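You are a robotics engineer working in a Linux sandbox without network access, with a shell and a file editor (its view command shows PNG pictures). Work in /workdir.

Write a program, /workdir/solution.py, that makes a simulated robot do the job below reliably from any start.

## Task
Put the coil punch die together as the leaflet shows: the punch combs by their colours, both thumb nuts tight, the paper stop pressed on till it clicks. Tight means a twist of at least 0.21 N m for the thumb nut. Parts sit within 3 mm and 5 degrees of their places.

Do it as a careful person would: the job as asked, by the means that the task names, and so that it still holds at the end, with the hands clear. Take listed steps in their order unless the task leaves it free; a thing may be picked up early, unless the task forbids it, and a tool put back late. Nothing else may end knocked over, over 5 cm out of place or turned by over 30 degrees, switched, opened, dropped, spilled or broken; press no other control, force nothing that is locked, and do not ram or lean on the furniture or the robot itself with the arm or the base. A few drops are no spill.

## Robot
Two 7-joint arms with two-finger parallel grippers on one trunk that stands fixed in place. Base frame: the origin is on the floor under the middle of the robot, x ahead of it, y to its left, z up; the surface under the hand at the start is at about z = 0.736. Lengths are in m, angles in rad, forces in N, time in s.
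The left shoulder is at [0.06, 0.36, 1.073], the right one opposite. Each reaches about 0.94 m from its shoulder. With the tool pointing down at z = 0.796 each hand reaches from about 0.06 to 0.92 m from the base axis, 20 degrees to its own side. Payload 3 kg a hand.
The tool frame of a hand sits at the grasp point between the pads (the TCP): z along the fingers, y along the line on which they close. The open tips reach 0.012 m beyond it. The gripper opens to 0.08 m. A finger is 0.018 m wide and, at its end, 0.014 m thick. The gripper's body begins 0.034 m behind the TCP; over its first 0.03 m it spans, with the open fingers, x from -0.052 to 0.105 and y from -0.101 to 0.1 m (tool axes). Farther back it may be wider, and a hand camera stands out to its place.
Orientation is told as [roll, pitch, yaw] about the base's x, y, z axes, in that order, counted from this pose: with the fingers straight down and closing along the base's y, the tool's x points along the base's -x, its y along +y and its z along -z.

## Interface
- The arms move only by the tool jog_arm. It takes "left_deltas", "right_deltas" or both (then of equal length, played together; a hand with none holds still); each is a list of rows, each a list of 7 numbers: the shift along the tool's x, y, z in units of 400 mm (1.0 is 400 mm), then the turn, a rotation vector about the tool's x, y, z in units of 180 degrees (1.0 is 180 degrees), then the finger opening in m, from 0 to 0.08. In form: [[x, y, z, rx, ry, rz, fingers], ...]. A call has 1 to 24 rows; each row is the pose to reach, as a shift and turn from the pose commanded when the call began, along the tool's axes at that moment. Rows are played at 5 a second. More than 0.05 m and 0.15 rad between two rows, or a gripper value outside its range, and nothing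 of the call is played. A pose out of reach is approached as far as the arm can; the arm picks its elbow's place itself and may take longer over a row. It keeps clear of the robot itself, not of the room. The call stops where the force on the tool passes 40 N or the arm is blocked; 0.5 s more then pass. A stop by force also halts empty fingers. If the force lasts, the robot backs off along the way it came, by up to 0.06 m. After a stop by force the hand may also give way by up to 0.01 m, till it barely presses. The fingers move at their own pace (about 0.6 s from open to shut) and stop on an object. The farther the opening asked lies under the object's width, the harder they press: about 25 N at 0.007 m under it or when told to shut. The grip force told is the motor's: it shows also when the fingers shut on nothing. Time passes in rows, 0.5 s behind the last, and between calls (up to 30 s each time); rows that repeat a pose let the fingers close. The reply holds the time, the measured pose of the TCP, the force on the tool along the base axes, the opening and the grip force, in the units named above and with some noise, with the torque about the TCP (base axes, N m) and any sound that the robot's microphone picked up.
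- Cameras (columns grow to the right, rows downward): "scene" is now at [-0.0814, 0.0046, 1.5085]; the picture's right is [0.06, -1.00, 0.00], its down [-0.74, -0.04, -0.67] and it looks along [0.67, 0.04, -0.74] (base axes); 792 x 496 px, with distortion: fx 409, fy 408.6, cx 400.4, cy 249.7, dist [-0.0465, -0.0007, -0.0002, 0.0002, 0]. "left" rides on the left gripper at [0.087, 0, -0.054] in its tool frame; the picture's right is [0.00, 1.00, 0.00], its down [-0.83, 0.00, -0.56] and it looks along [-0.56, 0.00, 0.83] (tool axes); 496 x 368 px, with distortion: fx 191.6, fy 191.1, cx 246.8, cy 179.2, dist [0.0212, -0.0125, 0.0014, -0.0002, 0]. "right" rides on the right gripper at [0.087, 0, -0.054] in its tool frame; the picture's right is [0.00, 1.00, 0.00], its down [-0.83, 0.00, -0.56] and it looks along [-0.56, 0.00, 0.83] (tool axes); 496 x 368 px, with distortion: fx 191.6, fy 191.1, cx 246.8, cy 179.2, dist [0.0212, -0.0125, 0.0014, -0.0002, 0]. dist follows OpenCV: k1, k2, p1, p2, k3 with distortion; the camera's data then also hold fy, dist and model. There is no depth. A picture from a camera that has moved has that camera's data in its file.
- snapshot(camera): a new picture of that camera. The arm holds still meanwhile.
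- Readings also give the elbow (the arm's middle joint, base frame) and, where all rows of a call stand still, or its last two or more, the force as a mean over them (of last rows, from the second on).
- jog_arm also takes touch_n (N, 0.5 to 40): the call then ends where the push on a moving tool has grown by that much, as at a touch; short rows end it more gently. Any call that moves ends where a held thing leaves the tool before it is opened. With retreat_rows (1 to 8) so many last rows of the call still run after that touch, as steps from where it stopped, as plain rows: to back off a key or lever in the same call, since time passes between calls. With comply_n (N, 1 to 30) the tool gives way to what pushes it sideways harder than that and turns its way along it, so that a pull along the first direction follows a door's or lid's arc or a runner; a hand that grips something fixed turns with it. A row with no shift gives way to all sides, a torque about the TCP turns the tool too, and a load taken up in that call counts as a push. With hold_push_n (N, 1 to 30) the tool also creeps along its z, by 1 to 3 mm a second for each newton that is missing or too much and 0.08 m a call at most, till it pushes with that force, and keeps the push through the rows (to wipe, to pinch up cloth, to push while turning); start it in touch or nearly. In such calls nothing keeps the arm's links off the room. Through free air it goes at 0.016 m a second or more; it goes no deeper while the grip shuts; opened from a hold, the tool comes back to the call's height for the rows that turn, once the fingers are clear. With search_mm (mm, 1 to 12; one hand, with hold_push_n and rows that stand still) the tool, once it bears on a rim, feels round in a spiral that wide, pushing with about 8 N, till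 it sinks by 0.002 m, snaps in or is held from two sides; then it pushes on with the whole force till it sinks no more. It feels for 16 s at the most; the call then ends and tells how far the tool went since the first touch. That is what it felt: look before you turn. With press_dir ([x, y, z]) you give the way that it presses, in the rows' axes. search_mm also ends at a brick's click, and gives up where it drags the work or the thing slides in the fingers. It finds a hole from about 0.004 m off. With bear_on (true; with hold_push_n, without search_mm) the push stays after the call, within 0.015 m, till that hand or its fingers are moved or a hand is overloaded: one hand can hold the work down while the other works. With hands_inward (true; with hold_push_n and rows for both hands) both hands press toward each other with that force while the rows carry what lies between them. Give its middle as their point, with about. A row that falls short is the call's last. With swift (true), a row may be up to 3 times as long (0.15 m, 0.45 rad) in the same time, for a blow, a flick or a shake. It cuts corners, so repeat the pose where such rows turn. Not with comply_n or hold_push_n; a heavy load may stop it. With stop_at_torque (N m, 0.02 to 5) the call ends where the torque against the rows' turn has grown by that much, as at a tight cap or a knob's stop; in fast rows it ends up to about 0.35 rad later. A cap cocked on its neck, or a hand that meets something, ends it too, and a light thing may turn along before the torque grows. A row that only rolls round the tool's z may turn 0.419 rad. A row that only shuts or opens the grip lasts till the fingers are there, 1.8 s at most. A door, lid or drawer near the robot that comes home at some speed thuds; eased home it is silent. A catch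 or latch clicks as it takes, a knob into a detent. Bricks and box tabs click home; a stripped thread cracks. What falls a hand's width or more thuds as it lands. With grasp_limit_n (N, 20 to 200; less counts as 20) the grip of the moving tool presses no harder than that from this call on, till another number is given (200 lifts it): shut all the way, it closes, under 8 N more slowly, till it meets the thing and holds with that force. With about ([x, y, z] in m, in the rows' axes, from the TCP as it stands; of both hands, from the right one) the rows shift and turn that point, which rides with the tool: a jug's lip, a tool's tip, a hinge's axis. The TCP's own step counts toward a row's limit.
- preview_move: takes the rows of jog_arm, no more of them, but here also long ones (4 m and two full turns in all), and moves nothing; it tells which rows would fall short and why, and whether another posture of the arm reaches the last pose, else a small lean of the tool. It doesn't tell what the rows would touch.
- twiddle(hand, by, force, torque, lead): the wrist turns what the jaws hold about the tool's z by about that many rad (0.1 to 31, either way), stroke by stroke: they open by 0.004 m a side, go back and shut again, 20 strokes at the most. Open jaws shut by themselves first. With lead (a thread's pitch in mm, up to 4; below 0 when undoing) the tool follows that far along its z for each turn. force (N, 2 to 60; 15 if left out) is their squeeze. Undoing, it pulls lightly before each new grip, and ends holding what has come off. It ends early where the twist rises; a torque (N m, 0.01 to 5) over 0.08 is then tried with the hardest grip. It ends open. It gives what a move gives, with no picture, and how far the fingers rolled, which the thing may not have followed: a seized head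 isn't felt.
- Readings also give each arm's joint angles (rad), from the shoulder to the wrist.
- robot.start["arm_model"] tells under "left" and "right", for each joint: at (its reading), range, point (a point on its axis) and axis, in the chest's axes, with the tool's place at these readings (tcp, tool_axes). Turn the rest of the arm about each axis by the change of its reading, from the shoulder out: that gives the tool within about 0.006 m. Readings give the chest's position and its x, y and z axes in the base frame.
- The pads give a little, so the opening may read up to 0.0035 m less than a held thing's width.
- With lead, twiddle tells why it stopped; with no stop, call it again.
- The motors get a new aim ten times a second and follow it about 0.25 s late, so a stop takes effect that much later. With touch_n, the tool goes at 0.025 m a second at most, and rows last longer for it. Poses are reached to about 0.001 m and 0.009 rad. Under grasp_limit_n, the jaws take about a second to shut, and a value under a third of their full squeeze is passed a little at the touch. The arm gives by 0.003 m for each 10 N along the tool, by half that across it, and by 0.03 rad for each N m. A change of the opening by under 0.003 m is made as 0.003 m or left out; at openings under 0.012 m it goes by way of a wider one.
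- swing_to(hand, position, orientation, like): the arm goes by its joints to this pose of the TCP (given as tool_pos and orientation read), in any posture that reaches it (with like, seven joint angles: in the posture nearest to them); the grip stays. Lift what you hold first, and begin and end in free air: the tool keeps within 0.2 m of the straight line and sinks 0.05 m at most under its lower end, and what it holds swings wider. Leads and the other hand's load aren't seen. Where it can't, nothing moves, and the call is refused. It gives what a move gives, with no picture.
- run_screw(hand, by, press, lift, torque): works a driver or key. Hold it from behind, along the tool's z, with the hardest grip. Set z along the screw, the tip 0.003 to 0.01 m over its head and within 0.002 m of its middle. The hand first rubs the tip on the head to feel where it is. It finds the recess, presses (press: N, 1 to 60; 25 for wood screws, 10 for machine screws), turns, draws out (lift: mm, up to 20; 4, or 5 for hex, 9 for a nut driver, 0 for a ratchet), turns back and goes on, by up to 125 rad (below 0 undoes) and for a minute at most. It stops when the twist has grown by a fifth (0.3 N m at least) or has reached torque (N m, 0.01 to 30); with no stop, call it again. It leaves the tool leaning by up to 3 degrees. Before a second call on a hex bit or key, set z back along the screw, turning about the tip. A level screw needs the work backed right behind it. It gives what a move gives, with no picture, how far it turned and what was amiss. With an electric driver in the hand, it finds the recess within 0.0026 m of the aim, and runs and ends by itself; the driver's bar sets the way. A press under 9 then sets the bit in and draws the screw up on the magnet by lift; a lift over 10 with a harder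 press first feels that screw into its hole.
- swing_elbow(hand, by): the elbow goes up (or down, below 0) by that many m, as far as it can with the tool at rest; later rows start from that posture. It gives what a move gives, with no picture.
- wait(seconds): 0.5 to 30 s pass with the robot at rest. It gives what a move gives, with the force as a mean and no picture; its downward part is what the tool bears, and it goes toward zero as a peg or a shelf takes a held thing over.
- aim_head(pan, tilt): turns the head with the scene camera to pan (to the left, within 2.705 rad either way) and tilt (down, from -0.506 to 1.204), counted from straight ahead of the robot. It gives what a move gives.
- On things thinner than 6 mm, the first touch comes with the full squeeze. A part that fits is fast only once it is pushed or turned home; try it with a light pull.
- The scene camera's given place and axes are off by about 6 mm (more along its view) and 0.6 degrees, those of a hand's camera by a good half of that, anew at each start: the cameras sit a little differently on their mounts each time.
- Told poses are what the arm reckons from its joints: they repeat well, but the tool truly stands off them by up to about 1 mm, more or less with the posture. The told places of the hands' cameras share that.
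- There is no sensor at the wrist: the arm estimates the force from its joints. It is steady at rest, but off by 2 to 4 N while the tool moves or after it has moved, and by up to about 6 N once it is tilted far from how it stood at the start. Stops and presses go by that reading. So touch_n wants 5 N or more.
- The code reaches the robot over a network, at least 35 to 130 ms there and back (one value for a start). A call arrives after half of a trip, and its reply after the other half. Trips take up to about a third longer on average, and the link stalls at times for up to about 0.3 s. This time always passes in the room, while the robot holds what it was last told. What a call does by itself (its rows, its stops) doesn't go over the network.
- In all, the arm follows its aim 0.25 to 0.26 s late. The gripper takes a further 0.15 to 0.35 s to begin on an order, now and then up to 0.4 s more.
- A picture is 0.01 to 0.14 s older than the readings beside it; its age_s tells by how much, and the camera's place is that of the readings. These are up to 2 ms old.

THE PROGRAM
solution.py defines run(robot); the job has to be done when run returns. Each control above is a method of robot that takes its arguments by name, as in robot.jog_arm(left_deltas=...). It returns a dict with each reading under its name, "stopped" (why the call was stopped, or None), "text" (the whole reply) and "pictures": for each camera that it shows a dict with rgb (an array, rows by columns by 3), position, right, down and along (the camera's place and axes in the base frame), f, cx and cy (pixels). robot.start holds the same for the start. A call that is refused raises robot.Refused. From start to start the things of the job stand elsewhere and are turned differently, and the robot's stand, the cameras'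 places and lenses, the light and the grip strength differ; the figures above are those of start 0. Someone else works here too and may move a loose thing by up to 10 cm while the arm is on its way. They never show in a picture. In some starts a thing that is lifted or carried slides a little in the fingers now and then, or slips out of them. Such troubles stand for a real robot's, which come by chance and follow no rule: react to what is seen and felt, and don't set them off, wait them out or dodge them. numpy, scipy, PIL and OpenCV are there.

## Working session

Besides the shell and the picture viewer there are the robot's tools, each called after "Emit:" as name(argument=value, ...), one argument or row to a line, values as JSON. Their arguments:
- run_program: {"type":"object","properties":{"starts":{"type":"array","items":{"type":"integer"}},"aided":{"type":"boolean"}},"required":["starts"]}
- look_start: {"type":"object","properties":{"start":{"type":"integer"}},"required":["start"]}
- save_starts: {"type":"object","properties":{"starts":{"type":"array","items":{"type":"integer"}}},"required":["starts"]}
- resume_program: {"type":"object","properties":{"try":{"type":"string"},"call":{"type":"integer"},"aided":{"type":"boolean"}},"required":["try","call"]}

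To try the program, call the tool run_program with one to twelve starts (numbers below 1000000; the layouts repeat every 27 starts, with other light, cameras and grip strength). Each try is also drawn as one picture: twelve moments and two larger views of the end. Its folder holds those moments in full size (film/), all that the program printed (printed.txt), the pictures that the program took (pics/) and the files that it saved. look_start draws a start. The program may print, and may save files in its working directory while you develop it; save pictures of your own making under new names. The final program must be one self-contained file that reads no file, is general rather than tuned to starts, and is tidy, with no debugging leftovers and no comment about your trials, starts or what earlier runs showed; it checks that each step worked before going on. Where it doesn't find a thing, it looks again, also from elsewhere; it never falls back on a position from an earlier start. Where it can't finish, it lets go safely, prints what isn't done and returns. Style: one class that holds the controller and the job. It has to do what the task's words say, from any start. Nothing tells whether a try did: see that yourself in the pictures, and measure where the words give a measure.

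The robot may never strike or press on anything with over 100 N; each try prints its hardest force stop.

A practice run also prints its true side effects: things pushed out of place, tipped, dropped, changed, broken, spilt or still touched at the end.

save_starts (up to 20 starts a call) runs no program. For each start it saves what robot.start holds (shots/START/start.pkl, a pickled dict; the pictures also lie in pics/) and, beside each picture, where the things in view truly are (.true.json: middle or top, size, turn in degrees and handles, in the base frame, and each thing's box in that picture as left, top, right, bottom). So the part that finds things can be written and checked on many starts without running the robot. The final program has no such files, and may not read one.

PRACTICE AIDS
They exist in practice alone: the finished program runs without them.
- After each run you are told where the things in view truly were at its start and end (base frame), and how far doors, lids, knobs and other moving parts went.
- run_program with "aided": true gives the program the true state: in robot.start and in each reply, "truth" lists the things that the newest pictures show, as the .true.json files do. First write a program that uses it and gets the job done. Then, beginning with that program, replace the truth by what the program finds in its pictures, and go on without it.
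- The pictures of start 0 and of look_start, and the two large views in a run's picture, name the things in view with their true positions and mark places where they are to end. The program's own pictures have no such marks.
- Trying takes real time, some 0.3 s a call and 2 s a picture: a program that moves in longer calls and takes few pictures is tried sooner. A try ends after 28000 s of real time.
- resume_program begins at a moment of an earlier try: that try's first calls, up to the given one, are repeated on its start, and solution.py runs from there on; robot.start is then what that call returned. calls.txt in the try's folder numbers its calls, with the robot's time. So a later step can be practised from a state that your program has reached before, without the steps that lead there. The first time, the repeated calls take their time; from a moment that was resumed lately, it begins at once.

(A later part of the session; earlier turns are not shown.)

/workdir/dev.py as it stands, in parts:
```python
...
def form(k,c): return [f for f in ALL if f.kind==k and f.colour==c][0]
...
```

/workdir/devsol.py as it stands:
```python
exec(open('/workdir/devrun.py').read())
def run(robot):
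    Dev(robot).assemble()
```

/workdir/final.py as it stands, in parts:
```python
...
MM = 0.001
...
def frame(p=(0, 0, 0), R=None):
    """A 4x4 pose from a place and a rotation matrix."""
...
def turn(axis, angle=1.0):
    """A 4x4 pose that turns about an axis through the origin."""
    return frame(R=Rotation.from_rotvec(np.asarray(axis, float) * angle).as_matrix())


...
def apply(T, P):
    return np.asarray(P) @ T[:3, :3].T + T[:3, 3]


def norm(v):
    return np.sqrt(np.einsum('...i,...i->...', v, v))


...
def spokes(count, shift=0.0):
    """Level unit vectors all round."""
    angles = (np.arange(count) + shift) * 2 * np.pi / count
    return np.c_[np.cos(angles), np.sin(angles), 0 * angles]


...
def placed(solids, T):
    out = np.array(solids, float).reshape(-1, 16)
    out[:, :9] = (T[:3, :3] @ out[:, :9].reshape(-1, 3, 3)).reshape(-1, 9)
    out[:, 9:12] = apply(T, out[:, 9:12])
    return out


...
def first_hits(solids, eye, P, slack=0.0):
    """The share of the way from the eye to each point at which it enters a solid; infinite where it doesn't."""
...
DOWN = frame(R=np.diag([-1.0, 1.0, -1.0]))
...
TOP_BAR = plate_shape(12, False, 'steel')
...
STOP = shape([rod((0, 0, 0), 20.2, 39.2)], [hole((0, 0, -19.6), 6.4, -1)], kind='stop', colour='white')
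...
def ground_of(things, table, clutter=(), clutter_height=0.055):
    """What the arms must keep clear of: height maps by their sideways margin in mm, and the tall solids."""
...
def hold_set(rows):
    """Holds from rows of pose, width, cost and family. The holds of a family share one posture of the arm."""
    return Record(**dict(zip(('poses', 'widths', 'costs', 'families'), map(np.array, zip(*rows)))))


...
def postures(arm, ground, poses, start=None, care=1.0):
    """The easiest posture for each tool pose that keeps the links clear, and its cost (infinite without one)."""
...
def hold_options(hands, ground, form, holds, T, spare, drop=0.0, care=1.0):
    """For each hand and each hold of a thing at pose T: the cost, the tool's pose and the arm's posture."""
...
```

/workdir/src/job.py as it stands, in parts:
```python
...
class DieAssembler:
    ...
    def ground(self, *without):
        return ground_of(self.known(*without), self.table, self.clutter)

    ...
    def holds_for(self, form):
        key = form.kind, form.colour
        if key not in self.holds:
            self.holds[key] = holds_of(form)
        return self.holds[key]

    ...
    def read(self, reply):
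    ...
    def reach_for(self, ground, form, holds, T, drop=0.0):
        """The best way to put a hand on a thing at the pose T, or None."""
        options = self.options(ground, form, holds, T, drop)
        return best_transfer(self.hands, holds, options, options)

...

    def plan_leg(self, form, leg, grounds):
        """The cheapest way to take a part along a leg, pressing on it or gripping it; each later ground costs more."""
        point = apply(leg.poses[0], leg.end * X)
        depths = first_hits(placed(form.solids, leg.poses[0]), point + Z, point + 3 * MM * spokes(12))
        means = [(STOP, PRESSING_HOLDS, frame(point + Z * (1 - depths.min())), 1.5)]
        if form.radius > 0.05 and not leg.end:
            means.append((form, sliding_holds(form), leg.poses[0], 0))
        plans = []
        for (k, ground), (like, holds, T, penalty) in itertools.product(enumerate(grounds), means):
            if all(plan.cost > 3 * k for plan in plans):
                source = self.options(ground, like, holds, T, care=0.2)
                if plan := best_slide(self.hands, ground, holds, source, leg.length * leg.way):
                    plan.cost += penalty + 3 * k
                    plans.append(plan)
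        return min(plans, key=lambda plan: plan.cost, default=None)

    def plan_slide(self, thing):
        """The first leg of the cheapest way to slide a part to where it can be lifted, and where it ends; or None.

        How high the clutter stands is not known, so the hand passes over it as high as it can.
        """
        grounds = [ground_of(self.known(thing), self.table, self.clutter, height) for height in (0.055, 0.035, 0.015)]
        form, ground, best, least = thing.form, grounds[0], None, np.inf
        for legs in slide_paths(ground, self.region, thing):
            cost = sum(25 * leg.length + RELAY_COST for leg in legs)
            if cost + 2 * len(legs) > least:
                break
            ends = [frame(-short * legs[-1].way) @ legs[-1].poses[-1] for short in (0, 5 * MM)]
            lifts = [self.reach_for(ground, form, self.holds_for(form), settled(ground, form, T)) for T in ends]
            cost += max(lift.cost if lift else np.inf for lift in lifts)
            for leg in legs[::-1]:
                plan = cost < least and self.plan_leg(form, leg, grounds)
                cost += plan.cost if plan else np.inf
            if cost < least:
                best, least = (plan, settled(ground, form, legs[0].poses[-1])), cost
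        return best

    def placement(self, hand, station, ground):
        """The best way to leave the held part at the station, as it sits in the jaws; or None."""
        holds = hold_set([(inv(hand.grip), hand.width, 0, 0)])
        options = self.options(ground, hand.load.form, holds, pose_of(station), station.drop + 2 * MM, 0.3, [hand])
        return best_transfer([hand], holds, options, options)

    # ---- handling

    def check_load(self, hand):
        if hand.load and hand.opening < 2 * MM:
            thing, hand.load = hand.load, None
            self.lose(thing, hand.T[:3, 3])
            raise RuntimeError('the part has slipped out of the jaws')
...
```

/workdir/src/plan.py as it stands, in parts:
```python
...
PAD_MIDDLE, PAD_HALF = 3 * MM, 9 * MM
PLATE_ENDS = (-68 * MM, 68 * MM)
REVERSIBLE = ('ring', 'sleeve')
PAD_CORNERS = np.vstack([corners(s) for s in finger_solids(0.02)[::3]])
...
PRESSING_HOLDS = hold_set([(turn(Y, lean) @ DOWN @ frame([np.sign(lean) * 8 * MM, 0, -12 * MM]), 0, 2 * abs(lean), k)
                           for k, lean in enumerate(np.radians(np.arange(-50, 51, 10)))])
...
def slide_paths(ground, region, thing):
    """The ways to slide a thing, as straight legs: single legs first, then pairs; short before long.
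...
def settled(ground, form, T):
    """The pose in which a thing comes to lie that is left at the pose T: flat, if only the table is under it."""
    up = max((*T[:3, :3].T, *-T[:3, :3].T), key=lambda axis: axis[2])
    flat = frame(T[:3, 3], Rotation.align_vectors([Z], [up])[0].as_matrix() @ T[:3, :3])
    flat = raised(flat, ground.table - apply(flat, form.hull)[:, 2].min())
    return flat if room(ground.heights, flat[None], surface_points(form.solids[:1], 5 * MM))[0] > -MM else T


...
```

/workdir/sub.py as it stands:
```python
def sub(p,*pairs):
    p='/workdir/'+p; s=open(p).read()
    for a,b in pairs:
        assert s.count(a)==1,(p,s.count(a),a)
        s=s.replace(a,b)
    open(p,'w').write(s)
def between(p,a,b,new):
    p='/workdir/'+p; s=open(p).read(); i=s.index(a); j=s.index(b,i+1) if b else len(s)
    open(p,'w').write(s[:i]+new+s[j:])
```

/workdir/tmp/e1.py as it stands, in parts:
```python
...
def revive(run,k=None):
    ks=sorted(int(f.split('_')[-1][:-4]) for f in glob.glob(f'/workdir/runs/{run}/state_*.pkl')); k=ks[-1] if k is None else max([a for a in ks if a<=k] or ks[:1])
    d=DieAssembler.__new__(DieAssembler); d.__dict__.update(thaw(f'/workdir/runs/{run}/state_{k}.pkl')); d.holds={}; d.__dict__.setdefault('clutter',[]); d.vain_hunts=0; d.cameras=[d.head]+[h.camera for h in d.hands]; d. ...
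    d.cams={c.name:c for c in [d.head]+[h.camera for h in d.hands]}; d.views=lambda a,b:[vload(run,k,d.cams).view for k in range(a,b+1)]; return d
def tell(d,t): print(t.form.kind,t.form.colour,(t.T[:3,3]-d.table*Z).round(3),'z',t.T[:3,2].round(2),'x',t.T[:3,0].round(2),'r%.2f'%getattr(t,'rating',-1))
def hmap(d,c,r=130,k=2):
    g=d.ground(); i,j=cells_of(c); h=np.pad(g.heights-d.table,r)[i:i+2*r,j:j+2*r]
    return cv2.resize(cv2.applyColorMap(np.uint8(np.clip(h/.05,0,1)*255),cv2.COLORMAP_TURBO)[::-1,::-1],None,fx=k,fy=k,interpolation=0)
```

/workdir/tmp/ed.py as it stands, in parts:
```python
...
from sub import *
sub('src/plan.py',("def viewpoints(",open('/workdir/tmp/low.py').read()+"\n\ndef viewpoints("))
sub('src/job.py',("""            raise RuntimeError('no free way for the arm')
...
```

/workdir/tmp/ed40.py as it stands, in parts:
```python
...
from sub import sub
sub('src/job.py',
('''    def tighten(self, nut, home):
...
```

```bash
cd /workdir && cat src/kin.py; cat devrun.py; cat tmp/e1.py
```

```text
# ---------------------------------------------------------------- the robot's own shape

DOWN = frame(R=np.diag([-1.0, 1.0, -1.0]))
LENS = frame([0.087, 0, -0.054], rotation([[0, -0.827, -0.562], [1, 0, 0], [0, -0.562, 0.827]]))
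PALM = np.array([box((0, 0, -44), (40, 204, 20)), box((0, 0, -82), (52, 204, 56)), box((-40, 0, -61), (25, 35, 37))])
CAMERA_BODY = np.array([box((90, 0, -64), (27, 28, 27), turn(Y, -0.6)),
                        box((55, 0, -81), (56, 12, 12), turn(Y, -0.35))])
TRUNK = box((-110, 0, 1100), (200, 200, 1000))
WRIST = np.array([rod((0, 0, -190), 92, 160), box((0, -60, -133), (50, 64, 46))])


def finger_solids(opening):
    inner = opening / MM / 2
    return np.array([solid for s in (-1, 1) for solid in (
        box((0, s * (inner + 7), 3), (18, 14, 18)), box((0, s * (inner + 14), -11), (19, 11, 26), turn(X, s * 0.5)),
        box((0, s * (inner + 19), -27), (21, 14, 16)))])


def surface_points(solids, spacing):
    """Points that cover the surfaces of the solids, edges and corners included."""
    out = []
    for s in solids:
        half = s[12:15]
        G = np.stack(np.meshgrid(*[np.linspace(-h, h, int(np.ceil(2 * h / spacing)) + 1) for h in half]), -1)
        G = G[(np.abs(G) > half - 1e-9).any(-1)]
        if s[15]:
            G[:, :2] *= (np.abs(G[:, :2]).max(1) / np.maximum(norm(G[:, :2]), 1e-9))[:, None]
        out.append(G @ s[:9].reshape(3, 3).T + s[9:12])
    out = np.vstack(out)
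    return out[distance(np.asarray(solids), out).min(0) > -0.5 * MM]


BODY_POINTS = np.vstack([surface_points(PALM[:1], 8 * MM), surface_points(np.vstack([PALM[1:], WRIST]), 16 * MM),
                         surface_points(np.vstack([PALM[2:], CAMERA_BODY]), 8 * MM)])
FINGER_POINTS = surface_points(finger_solids(0.02), 4.7 * MM)


def finger_points(opening):
    return FINGER_POINTS + np.sign(FINGER_POINTS[:, 1:2]) * Y * (opening - 0.02) / 2


def make_arm(model, chest):
    """One arm's joint axes and tool pose in the base frame, at the model's readings."""
    axes = unit(np.array(model['axis']) @ chest[:3, :3].T)
    points = apply(chest, model['point'])
    cross = np.array([np.cross(np.eye(3), a) for a in axes])
    tool = chest @ frame(model['tcp'], rotation(np.array(model['tool_axes']).T))
    low, high = np.array(model['range']).T + [[0.15, 0.1, 0.15, 0.58, 0.15, 0.12, 0.15], [-0.12] * 7]
    return Record(at=np.array(model['at']), axes=axes, points=points, cross=cross, tool=tool, low=low, high=high)


def forward(arm, q):
    """For rows of joint angles: the tool poses, and the joints' points and axes."""
    T = np.tile(np.eye(4), (len(q), 1, 1))
    points, axes = np.empty((2, len(q), 7, 3))
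    for j in range(7):
        points[:, j], axes[:, j] = T[:, :3, :3] @ arm.points[j] + T[:, :3, 3], T[:, :3, :3] @ arm.axes[j]
        angle = (q[:, j] - arm.at[j])[:, None, None]
        T[:, :3, :3] = T[:, :3, :3] @ (np.eye(3) + np.sin(angle) * arm.cross[j]
                                       + (1 - np.cos(angle)) * (arm.cross[j] @ arm.cross[j]))
        T[:, :3, 3] = points[:, j] - T[:, :3, :3] @ arm.points[j]
    return T @ arm.tool, points, axes


ARM_SPAN = 0.714
EASY_JOINTS = np.array([0.0, 0.3, 0.0, 1.8, 0.0, 0.9, -0.8])
JOINT_UNEASE = np.array([0.25, 0.1, 0.7, 0.0, 0.25, 0.1, 0.08])


def inverse(arm, goals, q, easing=0.5, rounds=36):
    """Joint angles that reach the goal poses, found from the rows q, and whether they do."""
    q = np.array(q, float)
    low, high = arm.low, arm.high
    for k in range(rounds):
        T, points, axes = forward(arm, q)
        miss = np.c_[goals[:, :3, 3] - T[:, :3, 3], 0.3 * rotvec(goals[:, :3, :3] @ T[:, :3, :3].transpose(0, 2, 1))]
        if k == rounds - 1 or (k > 2 and not easing and np.abs(miss).max() < 1e-4):
            break
        J = np.concatenate([np.cross(axes, T[:, None, :3, 3] - points), 0.3 * axes], -1)
        wish = easing * (k < rounds - 8) * JOINT_UNEASE * (EASY_JOINTS - q)
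        J *= np.where((q <= low) | (q >= high), 0.15, 1.0)[..., None] if k % 3 else 1.0
        rest = miss - (wish[:, None] @ J)[:, 0]
        step = wish + (J @ np.linalg.solve(J.transpose(0, 2, 1) @ J + 1e-4 * np.eye(6), rest[..., None]))[..., 0]
        q = np.clip(q + step * np.minimum(1, 0.5 / (np.abs(step).max(1, keepdims=True) + 1e-9)), low, high)
    return q, norm(miss) < 0.7 * MM


def unease(arm, q):
    """How awkward postures are: far from an easy one, or near the joints' ends, above all with the arm stretched."""
    tight = np.maximum(0.3 - np.minimum(q - arm.low, arm.high - q), 0)
    return (q - EASY_JOINTS) ** 2 @ JOINT_UNEASE + tight ** 2 @ [8, 8, 8, 25, 8, 8, 8]


LINK_RADII = np.array([0.085] * 3 + [0.08] + [0.07] * 4 + [0.065, 0.06, 0.055])


def link_balls(arm, q):
    """Middles of balls that cover the arm from the upper arm to the wrist: postures x balls x 3."""
    T, points, _ = forward(arm, q)
    shoulder, elbow, wrist = points[:, 1], points[:, 3], points[:, 5]
    flange = T[:, :3, 3] - 0.207 * T[:, :3, 2]
    return np.stack([shoulder + s * (elbow - shoulder) for s in (0.4, 0.7, 1.0)]
                    + [elbow + s * (wrist - elbow) for s in (0.2, 0.4, 0.6, 0.8, 1.0)]
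                    + [(wrist + flange) / 2, flange, flange + 0.04 * T[:, :3, 2]], 1)


def between(a, b, diameter):
    """A solid cylinder from one point to another."""
    R = Rotation.align_vectors([unit(b - a)], [Z])[0].as_matrix()
    return placed(rod((0, 0, 0), diameter, norm(b - a) / MM), frame((a + b) / 2, R))[0]


def arm_solids(arm, q, T, opening):
    """The solids of an arm and its hand that can come in a camera's way."""
    joints = forward(arm, q[None])[1][0]
    links = [between(joints[1], joints[3], 150), between(joints[3], joints[5], 130),
             between(joints[5], apply(T, -0.207 * Z), 110)]
    return np.vstack([links, placed(np.vstack([finger_solids(opening), PALM, WRIST]), T)])
exec(open('/workdir/dev.py').read())
import traceback,copy
class Counting:
    """numbers the robot's calls, keeps the last reply"""
    def __init__(s,robot,log): s.r=robot; s.n=0; s.start=robot.start; s.Refused=robot.Refused; s.last=robot.start; s.log=log; s.t=robot.start['time_s']
    def __getattr__(s,name):
        f=getattr(s.r,name)
        def call(**kw):
            s.n+=1
            try: r=f(**kw)
            except s.r.Refused as e: s.log('REFUSED',name,str(e)[:200]); raise
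            s.last=r; s.t=r.get('time_s',s.t)
            if name in('twiddle',) or r.get('stopped') or 'search_mm' in kw or 'microphone' in r['text'] or 'sound' in r['text'].lower():
                st=r.get('stopped') or ''
                x=' / '.join(l for l in r['text'].split('\n') if not l.startswith(('left_','right_','chest','time_s','head')) and 'joints allow' not in l and 'as much as was asked' not in l)
                if x or 'as much as was asked' not in st: s.log('  <%s>'%name,'' if 'as much as was asked' in st or st in x else st,x[:400])
            return r
        return call
def mmdeg(o): return '%s %s'%((o[:3]*1000).round(1),np.degrees(o[3:]).round(1))
def statekey(r): return '/workdir/states/%.0f_%s.pkl'%(r['time_s'],'_'.join('%.0f'%(a*100) for a in (*r['left_tool_pos'],*r['right_tool_pos'])))
class Dev(DieAssembler):
    def __init__(s,robot):
        s.file=open('log.txt','w'); s.k=0; s.t0=time.process_time()
        r=Counting(robot,s.log); s.resumed=robot.start['time_s']>0
        if not s.resumed: DieAssembler.__init__(s,r)
        else:
            v=lambda f:np.array([float(a) for a in os.path.basename(f)[:-4].split('_')])
            f=min(glob.glob('/workdir/states/*.pkl'),key=lambda f:(np.abs(v(f)-v(statekey(robot.start))).sum(),-os.path.getmtime(f)))
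            s.__dict__.update(thaw(f)); s.robot=r; s.holds={}; s.__dict__.setdefault('clutter',[]); s.vain_hunts=0; s.__dict__.setdefault('clicks',int(s.__dict__.get('clicked',0))); s.cameras=[s.head]+[h.camera for h in s.hands]; r.n=s.calls; s.resumed=True
            s.chores=[partial(getattr(s,n),*a) for n,a in s.chores]
    def log(s,*a): print('%4d %5.0f %4.0f'%(s.robot.n,s.robot.t,time.process_time()-s.t0) if hasattr(s,'robot') else '',*a,file=s.file,flush=True)
    def save(s):
        r=s.read(s.robot.wait(seconds=.5)); s.calls=s.robot.n
        d={k:v for k,v in s.__dict__.items() if k not in('robot','file','holds','t0','last_sight')}
        d['chores']=[(getattr(c,'func',c).__name__,getattr(c,'args',())) for c in s.chores]
        freeze(d,statekey(r)); freeze(d,'state_%d.pkl'%s.calls)
    def survey(s):
        if not s.resumed: DieAssembler.survey(s)
    def bring_within_reach(s):
        if not s.seated: s.save(); DieAssembler.bring_within_reach(s)
    def advance(s,p): s.save(); DieAssembler.advance(s,p)
    def hunt(s,form,point): s.save(); s.log('HUNT',form.kind,point); DieAssembler.hunt(s,form,point)
    def confirm(s,t,p):
        DieAssembler.confirm(s,t,p)
    def assemble(s):
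        try: DieAssembler.assemble(s); s.log('END',[p.name for st in STEPS for p in s.empty(st)])
        except Exception: s.log('CRASH',traceback.format_exc()[-900:])
    def snap(s,camera):
        v=DieAssembler.snap(s,camera); s.k+=1; v.k=s.k
        freeze(dict(picture=s.robot.last['pictures'][camera.name],camera=camera,robot=v.robot,known=s.known(),hands=s.hands,truth=s.robot.last.get('truth'),table=s.table,region=s.region),'v%03d.pkl'%s.k)
        return v
    def note(s,what,*a):
        if what in('pick','load','die','seat'):
            t,v,b=a[:3]; o=offset(b,t.T); R=(v.told@inv(LENS))[:3,:3] if what=='load' else s.shoe.T[:3,:3]
            s.log(' ',what,'v%d'%v.k,mmdeg(np.r_[o[:3]@R,o[3:]@R]),'r%.2f'%t.rating if what!='pick' else '',*['%.2f'%x for x in a[3:]])
            cv2.imwrite('n%03d_%s.jpg'%(v.k,what),draw(v,[(t.form,t.T)],size=480,pad=25,others=solids_of([o for o in s.known(t) if o.form is not t.form])))
        elif what=='down':
            h,aim,st=a; s.log('   down',((h.T-aim)[:3,3]@s.shoe.T[:3,:3]*1000).round(1),'F%.0f'%h.force[2],'w%.1f'%(h.opening*1000),'STOP' if st else '')
        elif what=='plan':
            t,p=a; st=p.station
            s.log('PLAN',t.form.kind,t.form.colour,p.hand.name,'>','seat' if st.place else 'slot' if st.base else 'spot %s z%.0f'%(st.T[:2,3].round(2),st.T[2,2]),'c%.1f/%.1f w%.0f lean %.0f>%.0f drop %.0f'%(p.cost,p.total,p.width*1000,*[np.degrees(np.arccos(min(1,-T[2,2])))*np.sign(T[2,0]) for T in(p.take,p.leave)],p.drop*1000))
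        elif what=='found':
            f,found,views=a; s.log(' found',f.kind,f.colour,'v%d-%d'%(min(v.k for v in views),max(v.k for v in views)) if views else 'NO VIEWS',*['%s %.2f'%((t.T[:3,3]-s.table*Z).round(3),t.rating) for t in found[:3] if t.rating>.2])
        elif what=='step': pass
        elif what=='route':
            h,st,fw=a
            if h.load and st:
                out=[]
                for x in (st,fw()):
                    P=forward(h.arm,np.vstack([np.linspace(c,d,12) for c,d in zip([h.q]+x,x)]))[0][:,:3,3]; w=within(s.region,P)
                    out.append('n%d in %.2f(%.2f,%.2f) top %.2f'%(len(x),w.min(),w[0],w[-1],P[:,2].max()-s.table))
                s.log('   route',out[0],'| was '+out[1] if out[0]!=out[1] else '')
        else: s.log(what,*a)
exec(open('/workdir/devrun.py').read())
def revive(run,k=None):
    ks=sorted(int(f.split('_')[-1][:-4]) for f in glob.glob(f'/workdir/runs/{run}/state_*.pkl')); k=ks[-1] if k is None else max([a for a in ks if a<=k] or ks[:1])
    d=DieAssembler.__new__(DieAssembler); d.__dict__.update(thaw(f'/workdir/runs/{run}/state_{k}.pkl')); d.holds={}; d.__dict__.setdefault('clutter',[]); d.vain_hunts=0; d.cameras=[d.head]+[h.camera for h in d.hands]; d.note=lambda *a:None
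    d.cams={c.name:c for c in [d.head]+[h.camera for h in d.hands]}; d.views=lambda a,b:[vload(run,k,d.cams).view for k in range(a,b+1)]; return d
def tell(d,t): print(t.form.kind,t.form.colour,(t.T[:3,3]-d.table*Z).round(3),'z',t.T[:3,2].round(2),'x',t.T[:3,0].round(2),'r%.2f'%getattr(t,'rating',-1))
def hmap(d,c,r=130,k=2):
    g=d.ground(); i,j=cells_of(c); h=np.pad(g.heights-d.table,r)[i:i+2*r,j:j+2*r]
    return cv2.resize(cv2.applyColorMap(np.uint8(np.clip(h/.05,0,1)*255),cv2.COLORMAP_TURBO)[::-1,::-1],None,fx=k,fy=k,interpolation=0)
```

```bash
cd /workdir && export OMP_NUM_THREADS=1 && grep -n "SLIDE\|PLAN plate\|SETBACK\|DRAG" runs/038_start303/log.txt | cut -c1-170; grep -n "TOP_BAR\|def plate\|def make_plate" -A3 src/parts.py | head -50; grep -n "SLIDE" -A14 runs/038_start303/log.txt | cut -c1-170 | head -70
```

```text
16:  85   152  108 DRAG [-0.103 -0.038  0.   ] [ 0.681 -0.059  0.749]
19: 120   242  127 DRAG [-0.03  0.    0.  ] [ 0.68  -0.048  0.749]
33: 191   377  146 PLAN plate slate left > seat c1.2/1.2 w36 lean 20>20 drop 0
37: 207   400  146 SETBACK the part has slipped out of the jaws
41: 234   434  148 PLAN plate slate left > seat c2.6/2.6 w36 lean 15>15 drop 0
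69: 314   560  158 SETBACK the part has slipped out of the jaws
85: 404   678  165 PLAN plate gold left > seat c0.8/0.8 w36 lean 10>10 drop 0
189: 822  1258  241 SLIDE plate 0 [-0.004  0.145  0.   ] 3.6500808501549917
203: 888  1361  289 SLIDE plate 0 [-0.002  0.025  0.   ] 3.3918006213075165
210: 926  1436  306 SLIDE plate 0 [-0.115 -0.009  0.   ] 4.283277478159868
222: 964  1501  315 SLIDE plate 0 [-0.075 -0.04   0.   ] 2.2090351600172315
232:1029  1581  317 PLAN plate steel left > seat c1.0/1.0 w36 lean -10>-10 drop 0
13:def plate_shape(thickness, pierced, colour):
14-    marks = [m for x in PILLARS for m in bores(x, 10.8, thickness)]
15-    marks += [m for k in range(20 * pierced) for m in bores((k - 9.5) * 6.2, 4, thickness)]
16-    row = [box((0, 0, 0), (124, 7, thickness + 2))] * pierced
--
30:TOP_BAR = plate_shape(12, False, 'steel')
31-COMBS = {'blue': comb_shape(21, 'blue'), 'yellow': comb_shape(23, 'yellow'), 'red': comb_shape(25, 'red')}
32-RING = shape([rod((0, 0, 0), 24.6, 6)], bores(0, 11.4, 6), kind='ring', colour='gold')
33-SLEEVE = shape([rod((0, 0, 0), 22, 20.6)], bores(0, 11.4, 20.6), kind='sleeve', colour='black')
--
62:         [seat('sleeve', SLEEVE, x, 75, 48, 12) for x in PILLARS], [seat('top bar', TOP_BAR, 0, 91.8, 27)],
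63-         [seat('thumb nut', NUT, x, 106.7, 15, 6) for x in PILLARS],
64-         [seat('paper stop', STOP, -72.7, 36.3, 14, 3, -31)]]
65-PLACES = [place for step in STEPS for place in step]
189: 822  1258  241 SLIDE plate 0 [-0.004  0.145  0.   ] 3.6500808501549917
190- 826  1289  241   pick v141 [-0.3  0.1  0.3] [-0.4 -0.9  0. ]  0.91 89.00
191- 829  1294  241    down [ 0.2 -0.1  0.4] F1 w0.0 
192- 830  1296  241    down [ 0.6 -0.   0.8] F2 w0.0 
193- 842  1305  241 bear [ 6.9 -2.1 21.8] [ 3.9 -0.2 16.2] [0.936 0.313 0.78 ]
194- 849  1312  241 bear [ 7.3  0.7 22.7] [ 5.1  0.1 19.9] [0.937 0.332 0.78 ]
195- 850  1314  241 bear [ 5.8 -1.2 24.8] [ 5.  -0.4 19.7] [0.936 0.349 0.78 ]
196- 851  1316  241 bear [ 7.  -0.8 23.8] [ 5.3  0.  19.8] [0.936 0.368 0.78 ]
197- 852  1318  241 bear [ 6.1 -1.3 26.1] [ 5.2 -0.2 19.7] [0.936 0.386 0.78 ]
198- 853  1319  241 bear [ 3.2  0.1 25. ] [ 4.2  1.9 19.5] [0.934 0.406 0.779]
199- 866  1330  241 bear [-6.7 -3.  22.7] [ 4.8  0.2 29.1] [0.934 0.416 0.776]
200- 870  1334  241 bear [-3.8 -1.2 23.6] [ 6.2  1.9 31.1] [0.935 0.436 0.776]
201- 887  1358  243  found plate steel v142-144 [0.935 0.37  0.007] 0.86
202- 887  1358  243  found plate steel v142-144 [0.935 0.37  0.007] 0.86
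203: 888  1361  289 SLIDE plate 0 [-0.002  0.025  0.   ] 3.3918006213075165
204- 892  1397  289   pick v145 [ 0.4 -0.2 -0.2] [-0.3  1.9 -0.2]  0.89 58.00
205- 895  1402  289    down [-0.1 -0.3  0.3] F2 w0.0 
206- 896  1405  289    down [ 0.  -0.2  1.9] F4 w0.0 
207- 905  1411  289 bear [-9.3 -0.7 23.2] [ 1.7 -0.  14.7] [0.936 0.369 0.776]
208- 911  1417  289 bear [-5.8 -6.2 23.1] [ 2.9 -3.1 18.7] [0.936 0.379 0.776]
209- 925  1435  289  found plate steel v146-148 [0.936 0.395 0.007] 0.88
210: 926  1436  306 SLIDE plate 0 [-0.115 -0.009  0.   ] 4.283277478159868
211- 930  1457  306   pick v149 [ 0.5 -0.7  0.3] [ 1.   0.6 -0. ]  0.90 65.00
212- 933  1462  306    down [-0.2  0.  -0.3] F2 w0.0 
213- 934  1465  306    down [-0.  -0.2  1.5] F5 w0.0 
214- 945  1473  306 bear [-0.5 -0.2 23.7] [ 4.9 -1.6 16.3] [0.933 0.458 0.776]
215- 946  1475  306 bear [-1.6  0.6 24.7] [ 3.4 -1.8 16.4] [0.912 0.456 0.776]
216- 947  1477  306 bear [ 5.4 -0.9 23.6] [ 4.9 -1.  16.1] [0.895 0.455 0.776]
217- 948  1479  306 bear [ 7.  -0.7 24. ] [ 5.  -1.8 16.2] [0.876 0.453 0.776]
218- 949  1481  306 bear [ 6.5 -2.3 25.4] [ 6.  -2.4 16.1] [0.858 0.451 0.776]
219- 950  1483  306 bear [ 8.2 -0.2  8.8] [ 3.1 -0.6  4.8] [0.836 0.451 0.764]
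220- 963  1499  308  found plate steel v150-152 [0.902 0.409 0.007] 0.86
221- 963  1499  308  found plate steel v150-152 [0.902 0.409 0.007] 0.86
222: 964  1501  315 SLIDE plate 0 [-0.075 -0.04   0.   ] 2.2090351600172315
223- 967  1512  315   pick v153 [ 0.2  0.1 -0.1] [ 0.3 -0.3  0. ]  0.79 178.50
224- 970  1518  315    down [-0.1 -0.2  0.2] F-0 w0.0 
225- 971  1521  315    down [ 0.1 -0.4  1.6] F4 w0.0 
226- 982  1529  315 bear [-8.2 -1.2 22.9] [ 1.4  0.2 15.3] [0.877 0.469 0.775]
227- 985  1532  315 bear [-5.4 -0.4 23.8] [ 2.7  1.4 17.7] [0.864 0.462 0.775]
228- 997  1543  315 bear [-7.9  0.1 23.4] [ 1.4 -0.5 30.6] [0.853 0.455 0.775]
229-1008  1552  315 bear [-9.1 -1.4 22.9] [ 1.7 -0.7 43.5] [0.844 0.45  0.775]
230-1012  1556  315 bear [ 5.7  2.6 23.3] [ 6.2  1.  45.3] [0.833 0.444 0.775]
231-1028  1579  317  found plate steel v154-156 [0.871 0.398 0.006] 0.81
232-1029  1581  317 PLAN plate steel left > seat c1.0/1.0 w36 lean -10>-10 drop 0
233-1033  1586  317   pick v157 [-0.3  0.1  0.9] [-0.2  0.9 -0.1]  0.92 126.00
234-1036  1591  317    down [ 0.1 -0.1 -0.4] F1 w59.7 
235-1042  1596  317   load v159 [0.1 0.4 0.2] [0.1 0.3 0.1] r0.76 0.33 0.33 0.76 0.76
236-1042  1596  318    route n2 in 0.16(0.23,0.16) top 0.15 
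```

```bash
cd /workdir && export OMP_NUM_THREADS=1 && cat > tmp/far1.py <<'EOF'
exec(open('/workdir/tmp/e1.py').read())
d=revive('038_start303',822)
bar=[t for t in d.loose if t.form is TOP_BAR or (t.form.kind=='plate')][0]; tell(d,bar); print(d.table,[ (t.form.kind,t.T[:3,3].round(3)) for t in d.fixtures], d.hands[0].arm.points[1])
g=ground_of([],d.table); h=d.hands[0]
for lean in (30,40,50,55,60,65,70):
    holds=hold_set([(turn(Y,l)@DOWN@frame([np.sign(l)*8*MM,0,-12*MM]),0,0,k) for k,l in enumerate(np.radians([lean,-lean]))])
    for k in (0,1):
        hs=hold_set([(holds.poses[k],0,0,0)]); best=None
        for x in np.arange(.88,1.0,.003):
            o=hold_options([h],g,STOP,hs,frame([x,.36,d.table+.012]),4*MM,0,.2)['left']
            if np.isfinite(o.costs[0]): best=(round(x,3),o.postures[0].round(2),o.costs[0].round(2))
        print(lean,k,best)
cv2.imwrite('tmp/m.png',hmap(d,np.array([.9,.3,0]),220,2))
EOF
python tmp/far1.py
```

```text
plate steel [0.934 0.313 0.011] z [0.28 0.01 0.96] x [-0.03  1.    0.  ] r0.79
0.7487435629277377 [('leaflet', array([0.987, 0.061, 0.75 ])), ('board', array([ 0.722, -0.309,  0.749])), ('rack', array([0.786, 0.253, 0.749]))] [0.06  0.36  1.073]
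30 0 (np.float64(0.931), array([-0.04,  1.38,  0.08,  0.77, -0.13,  0.47, -3.09]), np.float64(0.7))
30 1 (np.float64(0.931), array([ 0.01,  1.38, -0.03,  0.77,  0.05,  0.47, -0.02]), np.float64(0.56))
40 0 (np.float64(0.946), array([-0.05,  1.44,  0.1 ,  0.75, -0.2 ,  0.26, -3.04]), np.float64(0.83))
40 1 (np.float64(0.946), array([ 0.02,  1.43, -0.04,  0.76,  0.07,  0.25, -0.04]), np.float64(0.98))
50 0 (np.float64(0.952), array([-0.07,  1.5 ,  0.1 ,  0.73, -0.34,  0.04, -2.91]), np.float64(1.08))
50 1 None
55 0 (np.float64(0.949), array([ 0.08,  1.49, -0.33,  0.71, -0.82,  0.07, -1.87]), np.float64(1.14))
55 1 None
60 0 (np.float64(0.946), array([ 0.17,  1.46, -0.39,  0.73, -1.11,  0.34, -1.37]), np.float64(1.41))
60 1 None
65 0 None
65 1 None
70 0 None
70 1 None
```

View /workdir/tmp/m.png

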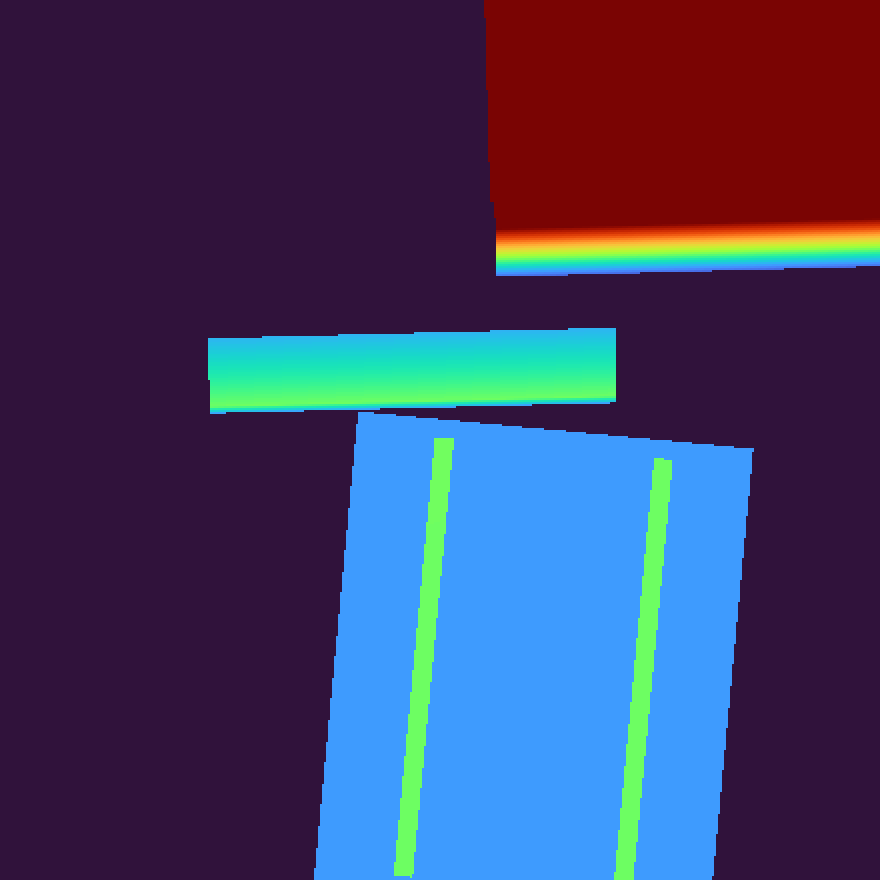

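```bash
cd /workdir && export OMP_NUM_THREADS=1 && cp -r src old/src_041 && cat > tmp/ed41.py <<'EOF'
import sys; sys.path.insert(0,'/workdir')
from sub import sub
sub('src/plan.py',
('''PLATE_ENDS = (-68 * MM, 68 * MM)
''','''PLATE_ENDS, PLATE_SIDES = (-68 * MM, 68 * MM), (-9 * MM, 9 * MM, -13 * MM, 13 * MM)
'''))
sub('src/job.py',
('''        point = apply(leg.poses[0], leg.end * X)
        depths = first_hits(placed(form.solids, leg.poses[0]), point + Z, point + 3 * MM * spokes(12))
        means = [(STOP, PRESSING_HOLDS, frame(point + Z * (1 - depths.min())), 1.5)]
        if form.radius''','''        means = []
        for side in sides:
            point = apply(leg.poses[0], leg.end * X + side * Y)
            depths = first_hits(placed(form.solids, leg.poses[0]), point + Z, point + 3 * MM * spokes(12))
            means.append((STOP, PRESSING_HOLDS, frame(point + Z * (1 - depths.min())), 1.5 + 200 * abs(side)))
        if form.radius'''),
('''    def plan_leg(self, form, leg, grounds):''','''    def plan_leg(self, form, leg, grounds, sides=(0,)):'''),
('''                best, least = (plan, settled(ground, form, legs[0].poses[-1])), cost
        return best
''','''                best, least = (plan, settled(ground, form, legs[0].poses[-1])), cost
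        return best or self.plan_rake(thing, grounds)

    def plan_rake(self, thing, grounds):
        """The leg that brings a part nearest to a shoulder, by its near edge if need be, and where it ends; or None."""
        def remoteness(T):
            return min(norm(T[:2, 3] - hand.arm.points[1, :2]) for hand in self.hands)

        paths = itertools.takewhile(lambda path: len(path) == 1, slide_paths(grounds[0], self.region, thing))
        legs = [leg for leg, in paths if remoteness(leg.poses[-1]) < remoteness(thing.T) - 3 * MM]
        for leg in sorted(legs, key=lambda leg: remoteness(leg.poses[-1]))[:25]:
            if plan := self.plan_leg(thing.form, leg, grounds, (0,) + PLATE_SIDES * (thing.form.kind == 'plate')):
                return plan, settled(grounds[0], thing.form, leg.poses[-1])
        return None
'''))
EOF
python tmp/ed41.py; cat > tmp/far2.py <<'EOF'
exec(open('/workdir/tmp/e1.py').read())
d=revive('038_start303',822)
bar=[t for t in d.loose if (t.form.kind=='plate')][0]
for x,y,a in ((.958,.263,92),(.962,.33,92),(.95,.2,92),(.955,.42,80)):
    bar.T=frame([x,y,d.table+.006])@turn(Z,np.radians(a)); d.mishaps=[]; print('---')
    for _ in range(6):
        t=time.time()
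        if d.reach_for(d.ground(bar),bar.form,d.holds_for(bar.form),bar.T): print('liftable'); break
        c=d.plan_slide(bar)
        if not c: print('none',time.time()-t); break
        p,T=c; print(p.width,p.take[:3,3].round(3),(p.leave-p.take)[:3,3].round(3),'c%.1f'%p.cost,p.take_posture.round(2),'->',T[:3,3].round(3),'%.0fs'%(time.time()-t),flush=True); bar.T=T
EOF
python tmp/far2.py
```

```text
---
0 [0.941 0.263 0.775] [-0.022  0.012  0.   ] c7.6 [ 0.1   1.48 -0.07  0.74 -0.47  0.06 -2.55] -> [0.936 0.275 0.755] 25s
0 [0.934 0.275 0.775] [-0.006  0.175  0.   ] c6.5 [ 0.07  1.39  0.03  0.84 -0.32  0.23 -2.79] -> [0.93  0.45  0.755] 16s
0 [0.931 0.381 0.775] [-0.075  0.04   0.   ] c3.3 [ 0.    1.34 -0.08  0.91 -0.43  0.24 -2.48] -> [0.887 0.483 0.755] 18s
liftable
---
0 [0.945 0.33  0.775] [-0.061  0.098  0.   ] c13.5 [-0.02  1.48  0.03  0.76 -0.4   0.03 -2.77] -> [0.901 0.428 0.755] 63s
0 [0.907 0.36  0.775] [-0.085 -0.003  0.   ] c2.5 [ 0.01  1.3  -0.03  0.85  0.04  0.65 -0.01] -> [0.849 0.418 0.755] 8s
liftable
---
0 [0.933 0.201 0.775] [-0.013  0.021  0.   ] c7.7 [ 0.06  1.51  0.24  0.74 -0.29  0.04 -3.15] -> [0.937 0.221 0.755] 23s
0 [0.935 0.222 0.775] [-0.006  0.175  0.   ] c4.1 [ 0.07  1.46  0.18  0.72 -0.12  0.28 -3.28] -> [0.931 0.396 0.755] 18s
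0 [0.925 0.461 0.775] [-0.115 -0.004  0.   ] c4.2 [ 0.05  1.41 -0.29  0.77 -0.8   0.49 -1.64] -> [0.858 0.407 0.755] 12s
liftable
---
0 [0.941 0.422 0.775] [-0.029  0.08   0.   ] c9.8 [-0.07  1.42  0.01  0.78  0.15  0.24 -0.2 ] -> [0.926 0.5   0.755] 55s
0 [0.924 0.499 0.775] [-0.007 -0.039  0.   ] c6.4 [-0.18  1.37  0.01  0.88 -0.31  0.21 -2.79] -> [0.919 0.46  0.755] 50s
0 [0.911 0.394 0.775] [-0.084  0.015  0.   ] c2.7 [-0.03  1.33 -0.02  0.78  0.05  0.68 -0.07] -> [0.867 0.462 0.755] 9s
liftable
```

```bash
cd /workdir && export OMP_NUM_THREADS=1 && python build.py && cp devsol.py solution.py; ./chk 041
```

```text
2381 lines; long: []
unknown attrs set()
unused []
```

View /workdir/tmp/m.png

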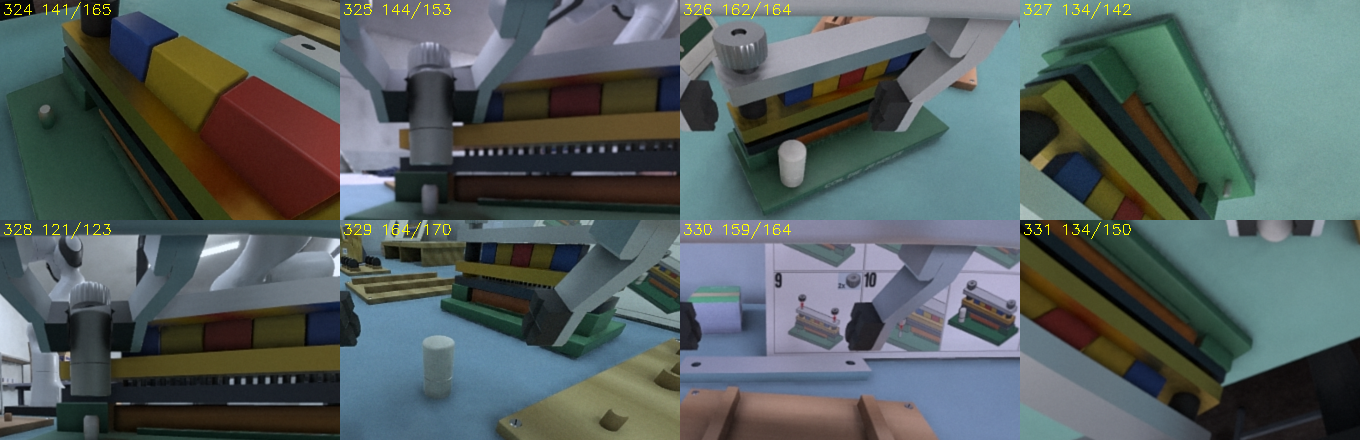

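Emit:
run_program(
  starts=[330],
  aided=true,
)

```text
start 330: the program ran to its end; ended at 2069 s after 1168 calls; force stops 2, the hardest at 104 N; side effects: none; picture: runs/042_start330/film.png
truly, at the start (base frame, m): die shoe middle [0.779, -0.048, 0.805], turned -9.0 degrees; chip pan middle [0.588, 0.077, 0.758], turned 104.0 degrees; die plate middle [0.706, 0.26, 0.776], turned -95.0 degrees; guide plate middle [0.817, 0.254, 0.777], turned -96.0 degrees; top bar middle [0.933, 0.314, 0.76], turned -88.0 degrees; punch comb middle [0.868, -0.183, 0.769], turned 135.0 degrees; punch comb middle [0.833, -0.322, 0.767], turned 177.0 degrees; punch comb middle [0.833, -0.388, 0.767], turned -67.0 degrees; punch comb middle [0.875, -0.373, 0.77], turned 51.0 degrees; punch comb middle [0.758, -0.288, 0.767], turned 73.0 degrees; spacer ring middle [0.736, -0.213, 0.772], turned -95.0 degrees; pillar sleeve middle [0.659, -0.455, 0.76], turned -6.0 degrees; spacer ring middle [0.7, -0.319, 0.762], turned -78.0 degrees; pillar sleeve middle [0.635, -0.206, 0.769], turned 27.0 degrees; thumb nut middle [0.682, -0.252, 0.768], turned -96.0 degrees; thumb nut middle [0.754, -0.396, 0.768], turned -137.0 degrees
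truly, at the end (base frame, m): die shoe middle [0.699, -0.046, 0.805], turned 9.0 degrees; die plate middle [0.697, -0.035, 0.79], turned -171.0 degrees; guide plate middle [0.698, -0.035, 0.807], turned -171.0 degrees; top bar middle [0.697, -0.035, 0.84], turned 9.0 degrees; thumb nut middle [0.613, -0.048, 0.855], turned -90.0 degrees; thumb nut middle [0.781, -0.021, 0.855], turned -118.0 degrees; paper stop middle [0.632, -0.088, 0.785], turned -122.0 degrees
The thumb nut stood a twist of 0.54 N m.
The thumb nut stood a twist of 0.58 N m.
The die is put together.
```

```bash
cd /workdir; grep -n -i "force\|SLIDE\|DRAG" runs/042_start330/log.txt | cut -c1-420
```

```text
16:  85   150  114 DRAG [-0.103 -0.038  0.   ] [ 0.681 -0.058  0.748]
174: 705  1104  229 SLIDE plate 0 [-0.004  0.145  0.   ] 3.656720555156512
188: 771  1206  275 SLIDE plate 0 [-0.002  0.025  0.   ] 3.366620753698839
195: 811  1282  288 SLIDE plate 0 [-0.115 -0.008  0.   ] 4.167681937897638
204: 838  1327  288   <jog_arm>  stops so far: 1, the hardest at 104 N / stopped in row 7 (left hand): the force on the tool passed its limit at 104 N (the readings are from after the stop); the commanded pose is now the measured one
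208: 852  1346  298 SLIDE plate 0 [-0.072 -0.045  0.   ] 2.113329922360916
219: 906  1408  298   <jog_arm>  stops so far: 2, the hardest at 104 N / stopped in row 4 (left hand): the force on the tool passed its limit at 40 N (the readings are from after the stop); the commanded pose is now the measured one
```

```bash
cd /workdir && sed -n 174,226p runs/042_start330/log.txt | cut -c1-220; sed -n 826,842p runs/042_start330/calls.txt; grep -h "passed its limit" runs/0[2-4]*/log.txt | wc -l;  grep "passed its limit" runs/0[2-4]*/log.txt | sed 's/stops so far.*stopped in/ /; s/(the readings.*//' | cut -c1-200
```

```text
 705  1104  229 SLIDE plate 0 [-0.004  0.145  0.   ] 3.656720555156512
 709  1134  229   pick v120 [-0.5 -0.1  0.8] [-0.4 -0.5  0. ]  0.90 93.00
 712  1140  229    down [ 0.2 -0.1  0.1] F-2 w0.0 
 713  1142  229    down [0.1 0.  0.9] F1 w0.0 
 725  1151  229 bear [ 7.1 -1.8 20.4] [ 4.  -0.2 16.5] [0.936 0.313 0.78 ]
 732  1158  229 bear [ 6.7 -1.4 23.1] [ 5.4  0.1 20.3] [0.937 0.332 0.78 ]
 733  1160  229 bear [ 8.4 -0.8 24.6] [ 5.6 -0.7 20.3] [0.937 0.349 0.78 ]
 734  1162  229 bear [ 9.8 -1.7 25.3] [ 5.6 -0.6 20.1] [0.936 0.367 0.779]
 735  1164  229 bear [ 9.8 -0.9 24. ] [ 5.1 -0.1 20.3] [0.935 0.386 0.78 ]
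 736  1166  229 bear [ 4.9  3.3 25.3] [ 3.9  1.6 20.3] [0.934 0.406 0.78 ]
 748  1176  229 bear [-4.9 -1.6 22.9] [ 4.3  0.2 29.8] [0.934 0.416 0.776]
 753  1180  230 bear [ 2.2 -1.7 23.4] [ 6.5  1.5 33. ] [0.935 0.436 0.776]
 770  1204  231  found plate steel v121-123 [0.934 0.369 0.007] 0.86
 770  1204  231  found plate steel v121-123 [0.934 0.369 0.007] 0.86
 771  1206  275 SLIDE plate 0 [-0.002  0.025  0.   ] 3.366620753698839
 775  1242  275   pick v124 [ 0.1 -0.2  0.5] [ 0.   1.2 -0.2]  0.87 80.25
 778  1247  275    down [-0.2 -0.4 -0.4] F0 w0.0 
 779  1249  275    down [-0.1 -0.6  1.5] F2 w0.0 
 791  1258  275 bear [-8.   0.1 22.7] [ 1.2 -0.8 15.7] [0.934 0.367 0.776]
 796  1263  275 bear [-4.5 -4.8 23.4] [ 3.3 -3.5 18.9] [0.935 0.377 0.776]
 810  1281  276  found plate steel v125-127 [0.933 0.393 0.007] 0.84
 811  1282  288 SLIDE plate 0 [-0.115 -0.008  0.   ] 4.167681937897638
 815  1299  288   pick v128 [ 0.3 -0.4  0.4] [0.9 0.6 0. ]  0.90 69.00
 818  1304  288    down [0.  0.6 0. ] F-2 w0.0 
 819  1306  288    down [ 0.4 -0.3  1.5] F0 w0.0 
 829  1314  288 bear [ 0.6 -0.8 23.6] [ 4.3 -1.8 15.6] [0.93  0.456 0.776]
 831  1317  288 bear [ 2.4 -0.4 23.3] [ 3.9 -2.1 16. ] [0.911 0.454 0.776]
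 832  1318  288 bear [11.5 -0.7 23. ] [ 6.4 -1.5 15.7] [0.894 0.453 0.775]
 836  1323  288 bear [ 8.6  0.  24.4] [ 5.3 -1.5 17. ] [0.874 0.452 0.775]
 837  1325  288 bear [10.1  0.1 26.9] [ 6.3 -1.4 17.2] [0.856 0.451 0.775]
 838  1327  288   <jog_arm>  stops so far: 1, the hardest at 104 N / stopped in row 7 (left hand): the force on the tool passed its limit at 104 N (the readings are from after the stop); the commanded pose is now the mea
 838  1327  288 bear [ 1.9 -0.2  0.7] [0. 0. 0.] [0.833 0.448 0.764]
 851  1343  289  found plate steel v129-131 [0.903 0.412 0.007] 0.81
 851  1343  289  found plate steel v129-131 [0.903 0.412 0.007] 0.81
 852  1346  298 SLIDE plate 0 [-0.072 -0.045  0.   ] 2.113329922360916
 855  1358  298   pick v132 [0.4 0.2 0.1] [ 0.3 -0.5  0. ]  0.76 177.50
 858  1364  298    down [-0.4 -0.3 -0.2] F0 w0.0 
 859  1366  298    down [0.1 0.1 1.7] F4 w0.0 
 870  1374  298 bear [-5.8 -1.4 22.6] [ 1.7  0.1 14.9] [0.875 0.471 0.775]
 875  1379  298 bear [ 3.6  2.8 23.8] [ 4.8  2.5 17.8] [0.864 0.464 0.775]
 879  1383  298 bear [ 7.2  5.9 24.3] [ 5.9  3.2 19.6] [0.851 0.456 0.775]
 880  1385  298   <jog_arm>  stops so far: 1, the hardest at 104 N
 891  1393  298 bear [-7.3  0.2 24.4] [ 2.1 -1.  34.6] [0.846 0.451 0.775]
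 892  1395  298   <jog_arm>  stops so far: 1, the hardest at 104 N
 904  1404  298 bear [-7.1 -1.2 24.2] [ 2.1 -1.5 48.8] [0.836 0.444 0.775]
 906  1408  298   <jog_arm>  stops so far: 2, the hardest at 104 N / stopped in row 4 (left hand): the force on the tool passed its limit at 40 N (the readings are from after the stop); the commanded pose is now the meas
 921  1427  299  found plate steel v133-135 [0.875 0.396 0.006] 0.78
 922  1429  300 PLAN plate steel left > seat c0.9/0.9 w36 lean -10>-10 drop 0
 926  1435  300   pick v136 [0.1 0.3 0.7] [0.  0.5 0. ]  0.92 126.00
 929  1440  300    down [-0.3 -0.2 -0.1] F-0 w59.4 
 935  1446  300   load v138 [0.1 0.  0.2] [ 0.   0.3 -0.1] r0.71 0.10 0.10 0.71 0.71
 935  1446  300    route n2 in 0.16(0.22,0.16) top 0.15 
 940  1452  301   load v139 [-0.   0.3  0.2] [0.1 0.1 0.1] r0.75 0.38 0.38 0.75 0.75
826 1311.6 s jog_arm
827 1312.3 s jog_arm
828 1313.1 s jog_arm
829 1313.9 s jog_arm
830 1315.8 s jog_arm
831 1316.6 s jog_arm
832 1318.5 s jog_arm
833 1320.5 s jog_arm
834 1321.3 s jog_arm
835 1322.0 s jog_arm
836 1322.8 s jog_arm
837 1324.7 s jog_arm
838 1326.8 s jog_arm
839 1328.8 s jog_arm
840 1329.9 s wait
841 1331.6 s swing_to
842 1333.4 s jog_arm
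6
runs/028_start87/log.txt: 869  1365  236   <jog_arm>    row 20 (left hand): the force on the tool passed its limit at 117 N 
runs/033_start200/log.txt:1534  2455  266   <jog_arm>    row 5 (right hand): the force on the tool passed its limit at 40 N 
runs/036_start219/log.txt: 512   844  110   <jog_arm>    row 22 (left hand): the force on the tool passed its limit at 40 N 
runs/038_start323/log.txt: 664  1029  162   <jog_arm>  the left tool went since the first touch: [0.0005, 0.0011, -0.0097] /   row 3 (left hand): the force on the tool passed its limit at 40 N 
runs/042_start330/log.txt: 838  1327  288   <jog_arm>    row 7 (left hand): the force on the tool passed its limit at 104 N 
runs/042_start330/log.txt: 906  1408  298   <jog_arm>    row 4 (left hand): the force on the tool passed its limit at 40 N 
```

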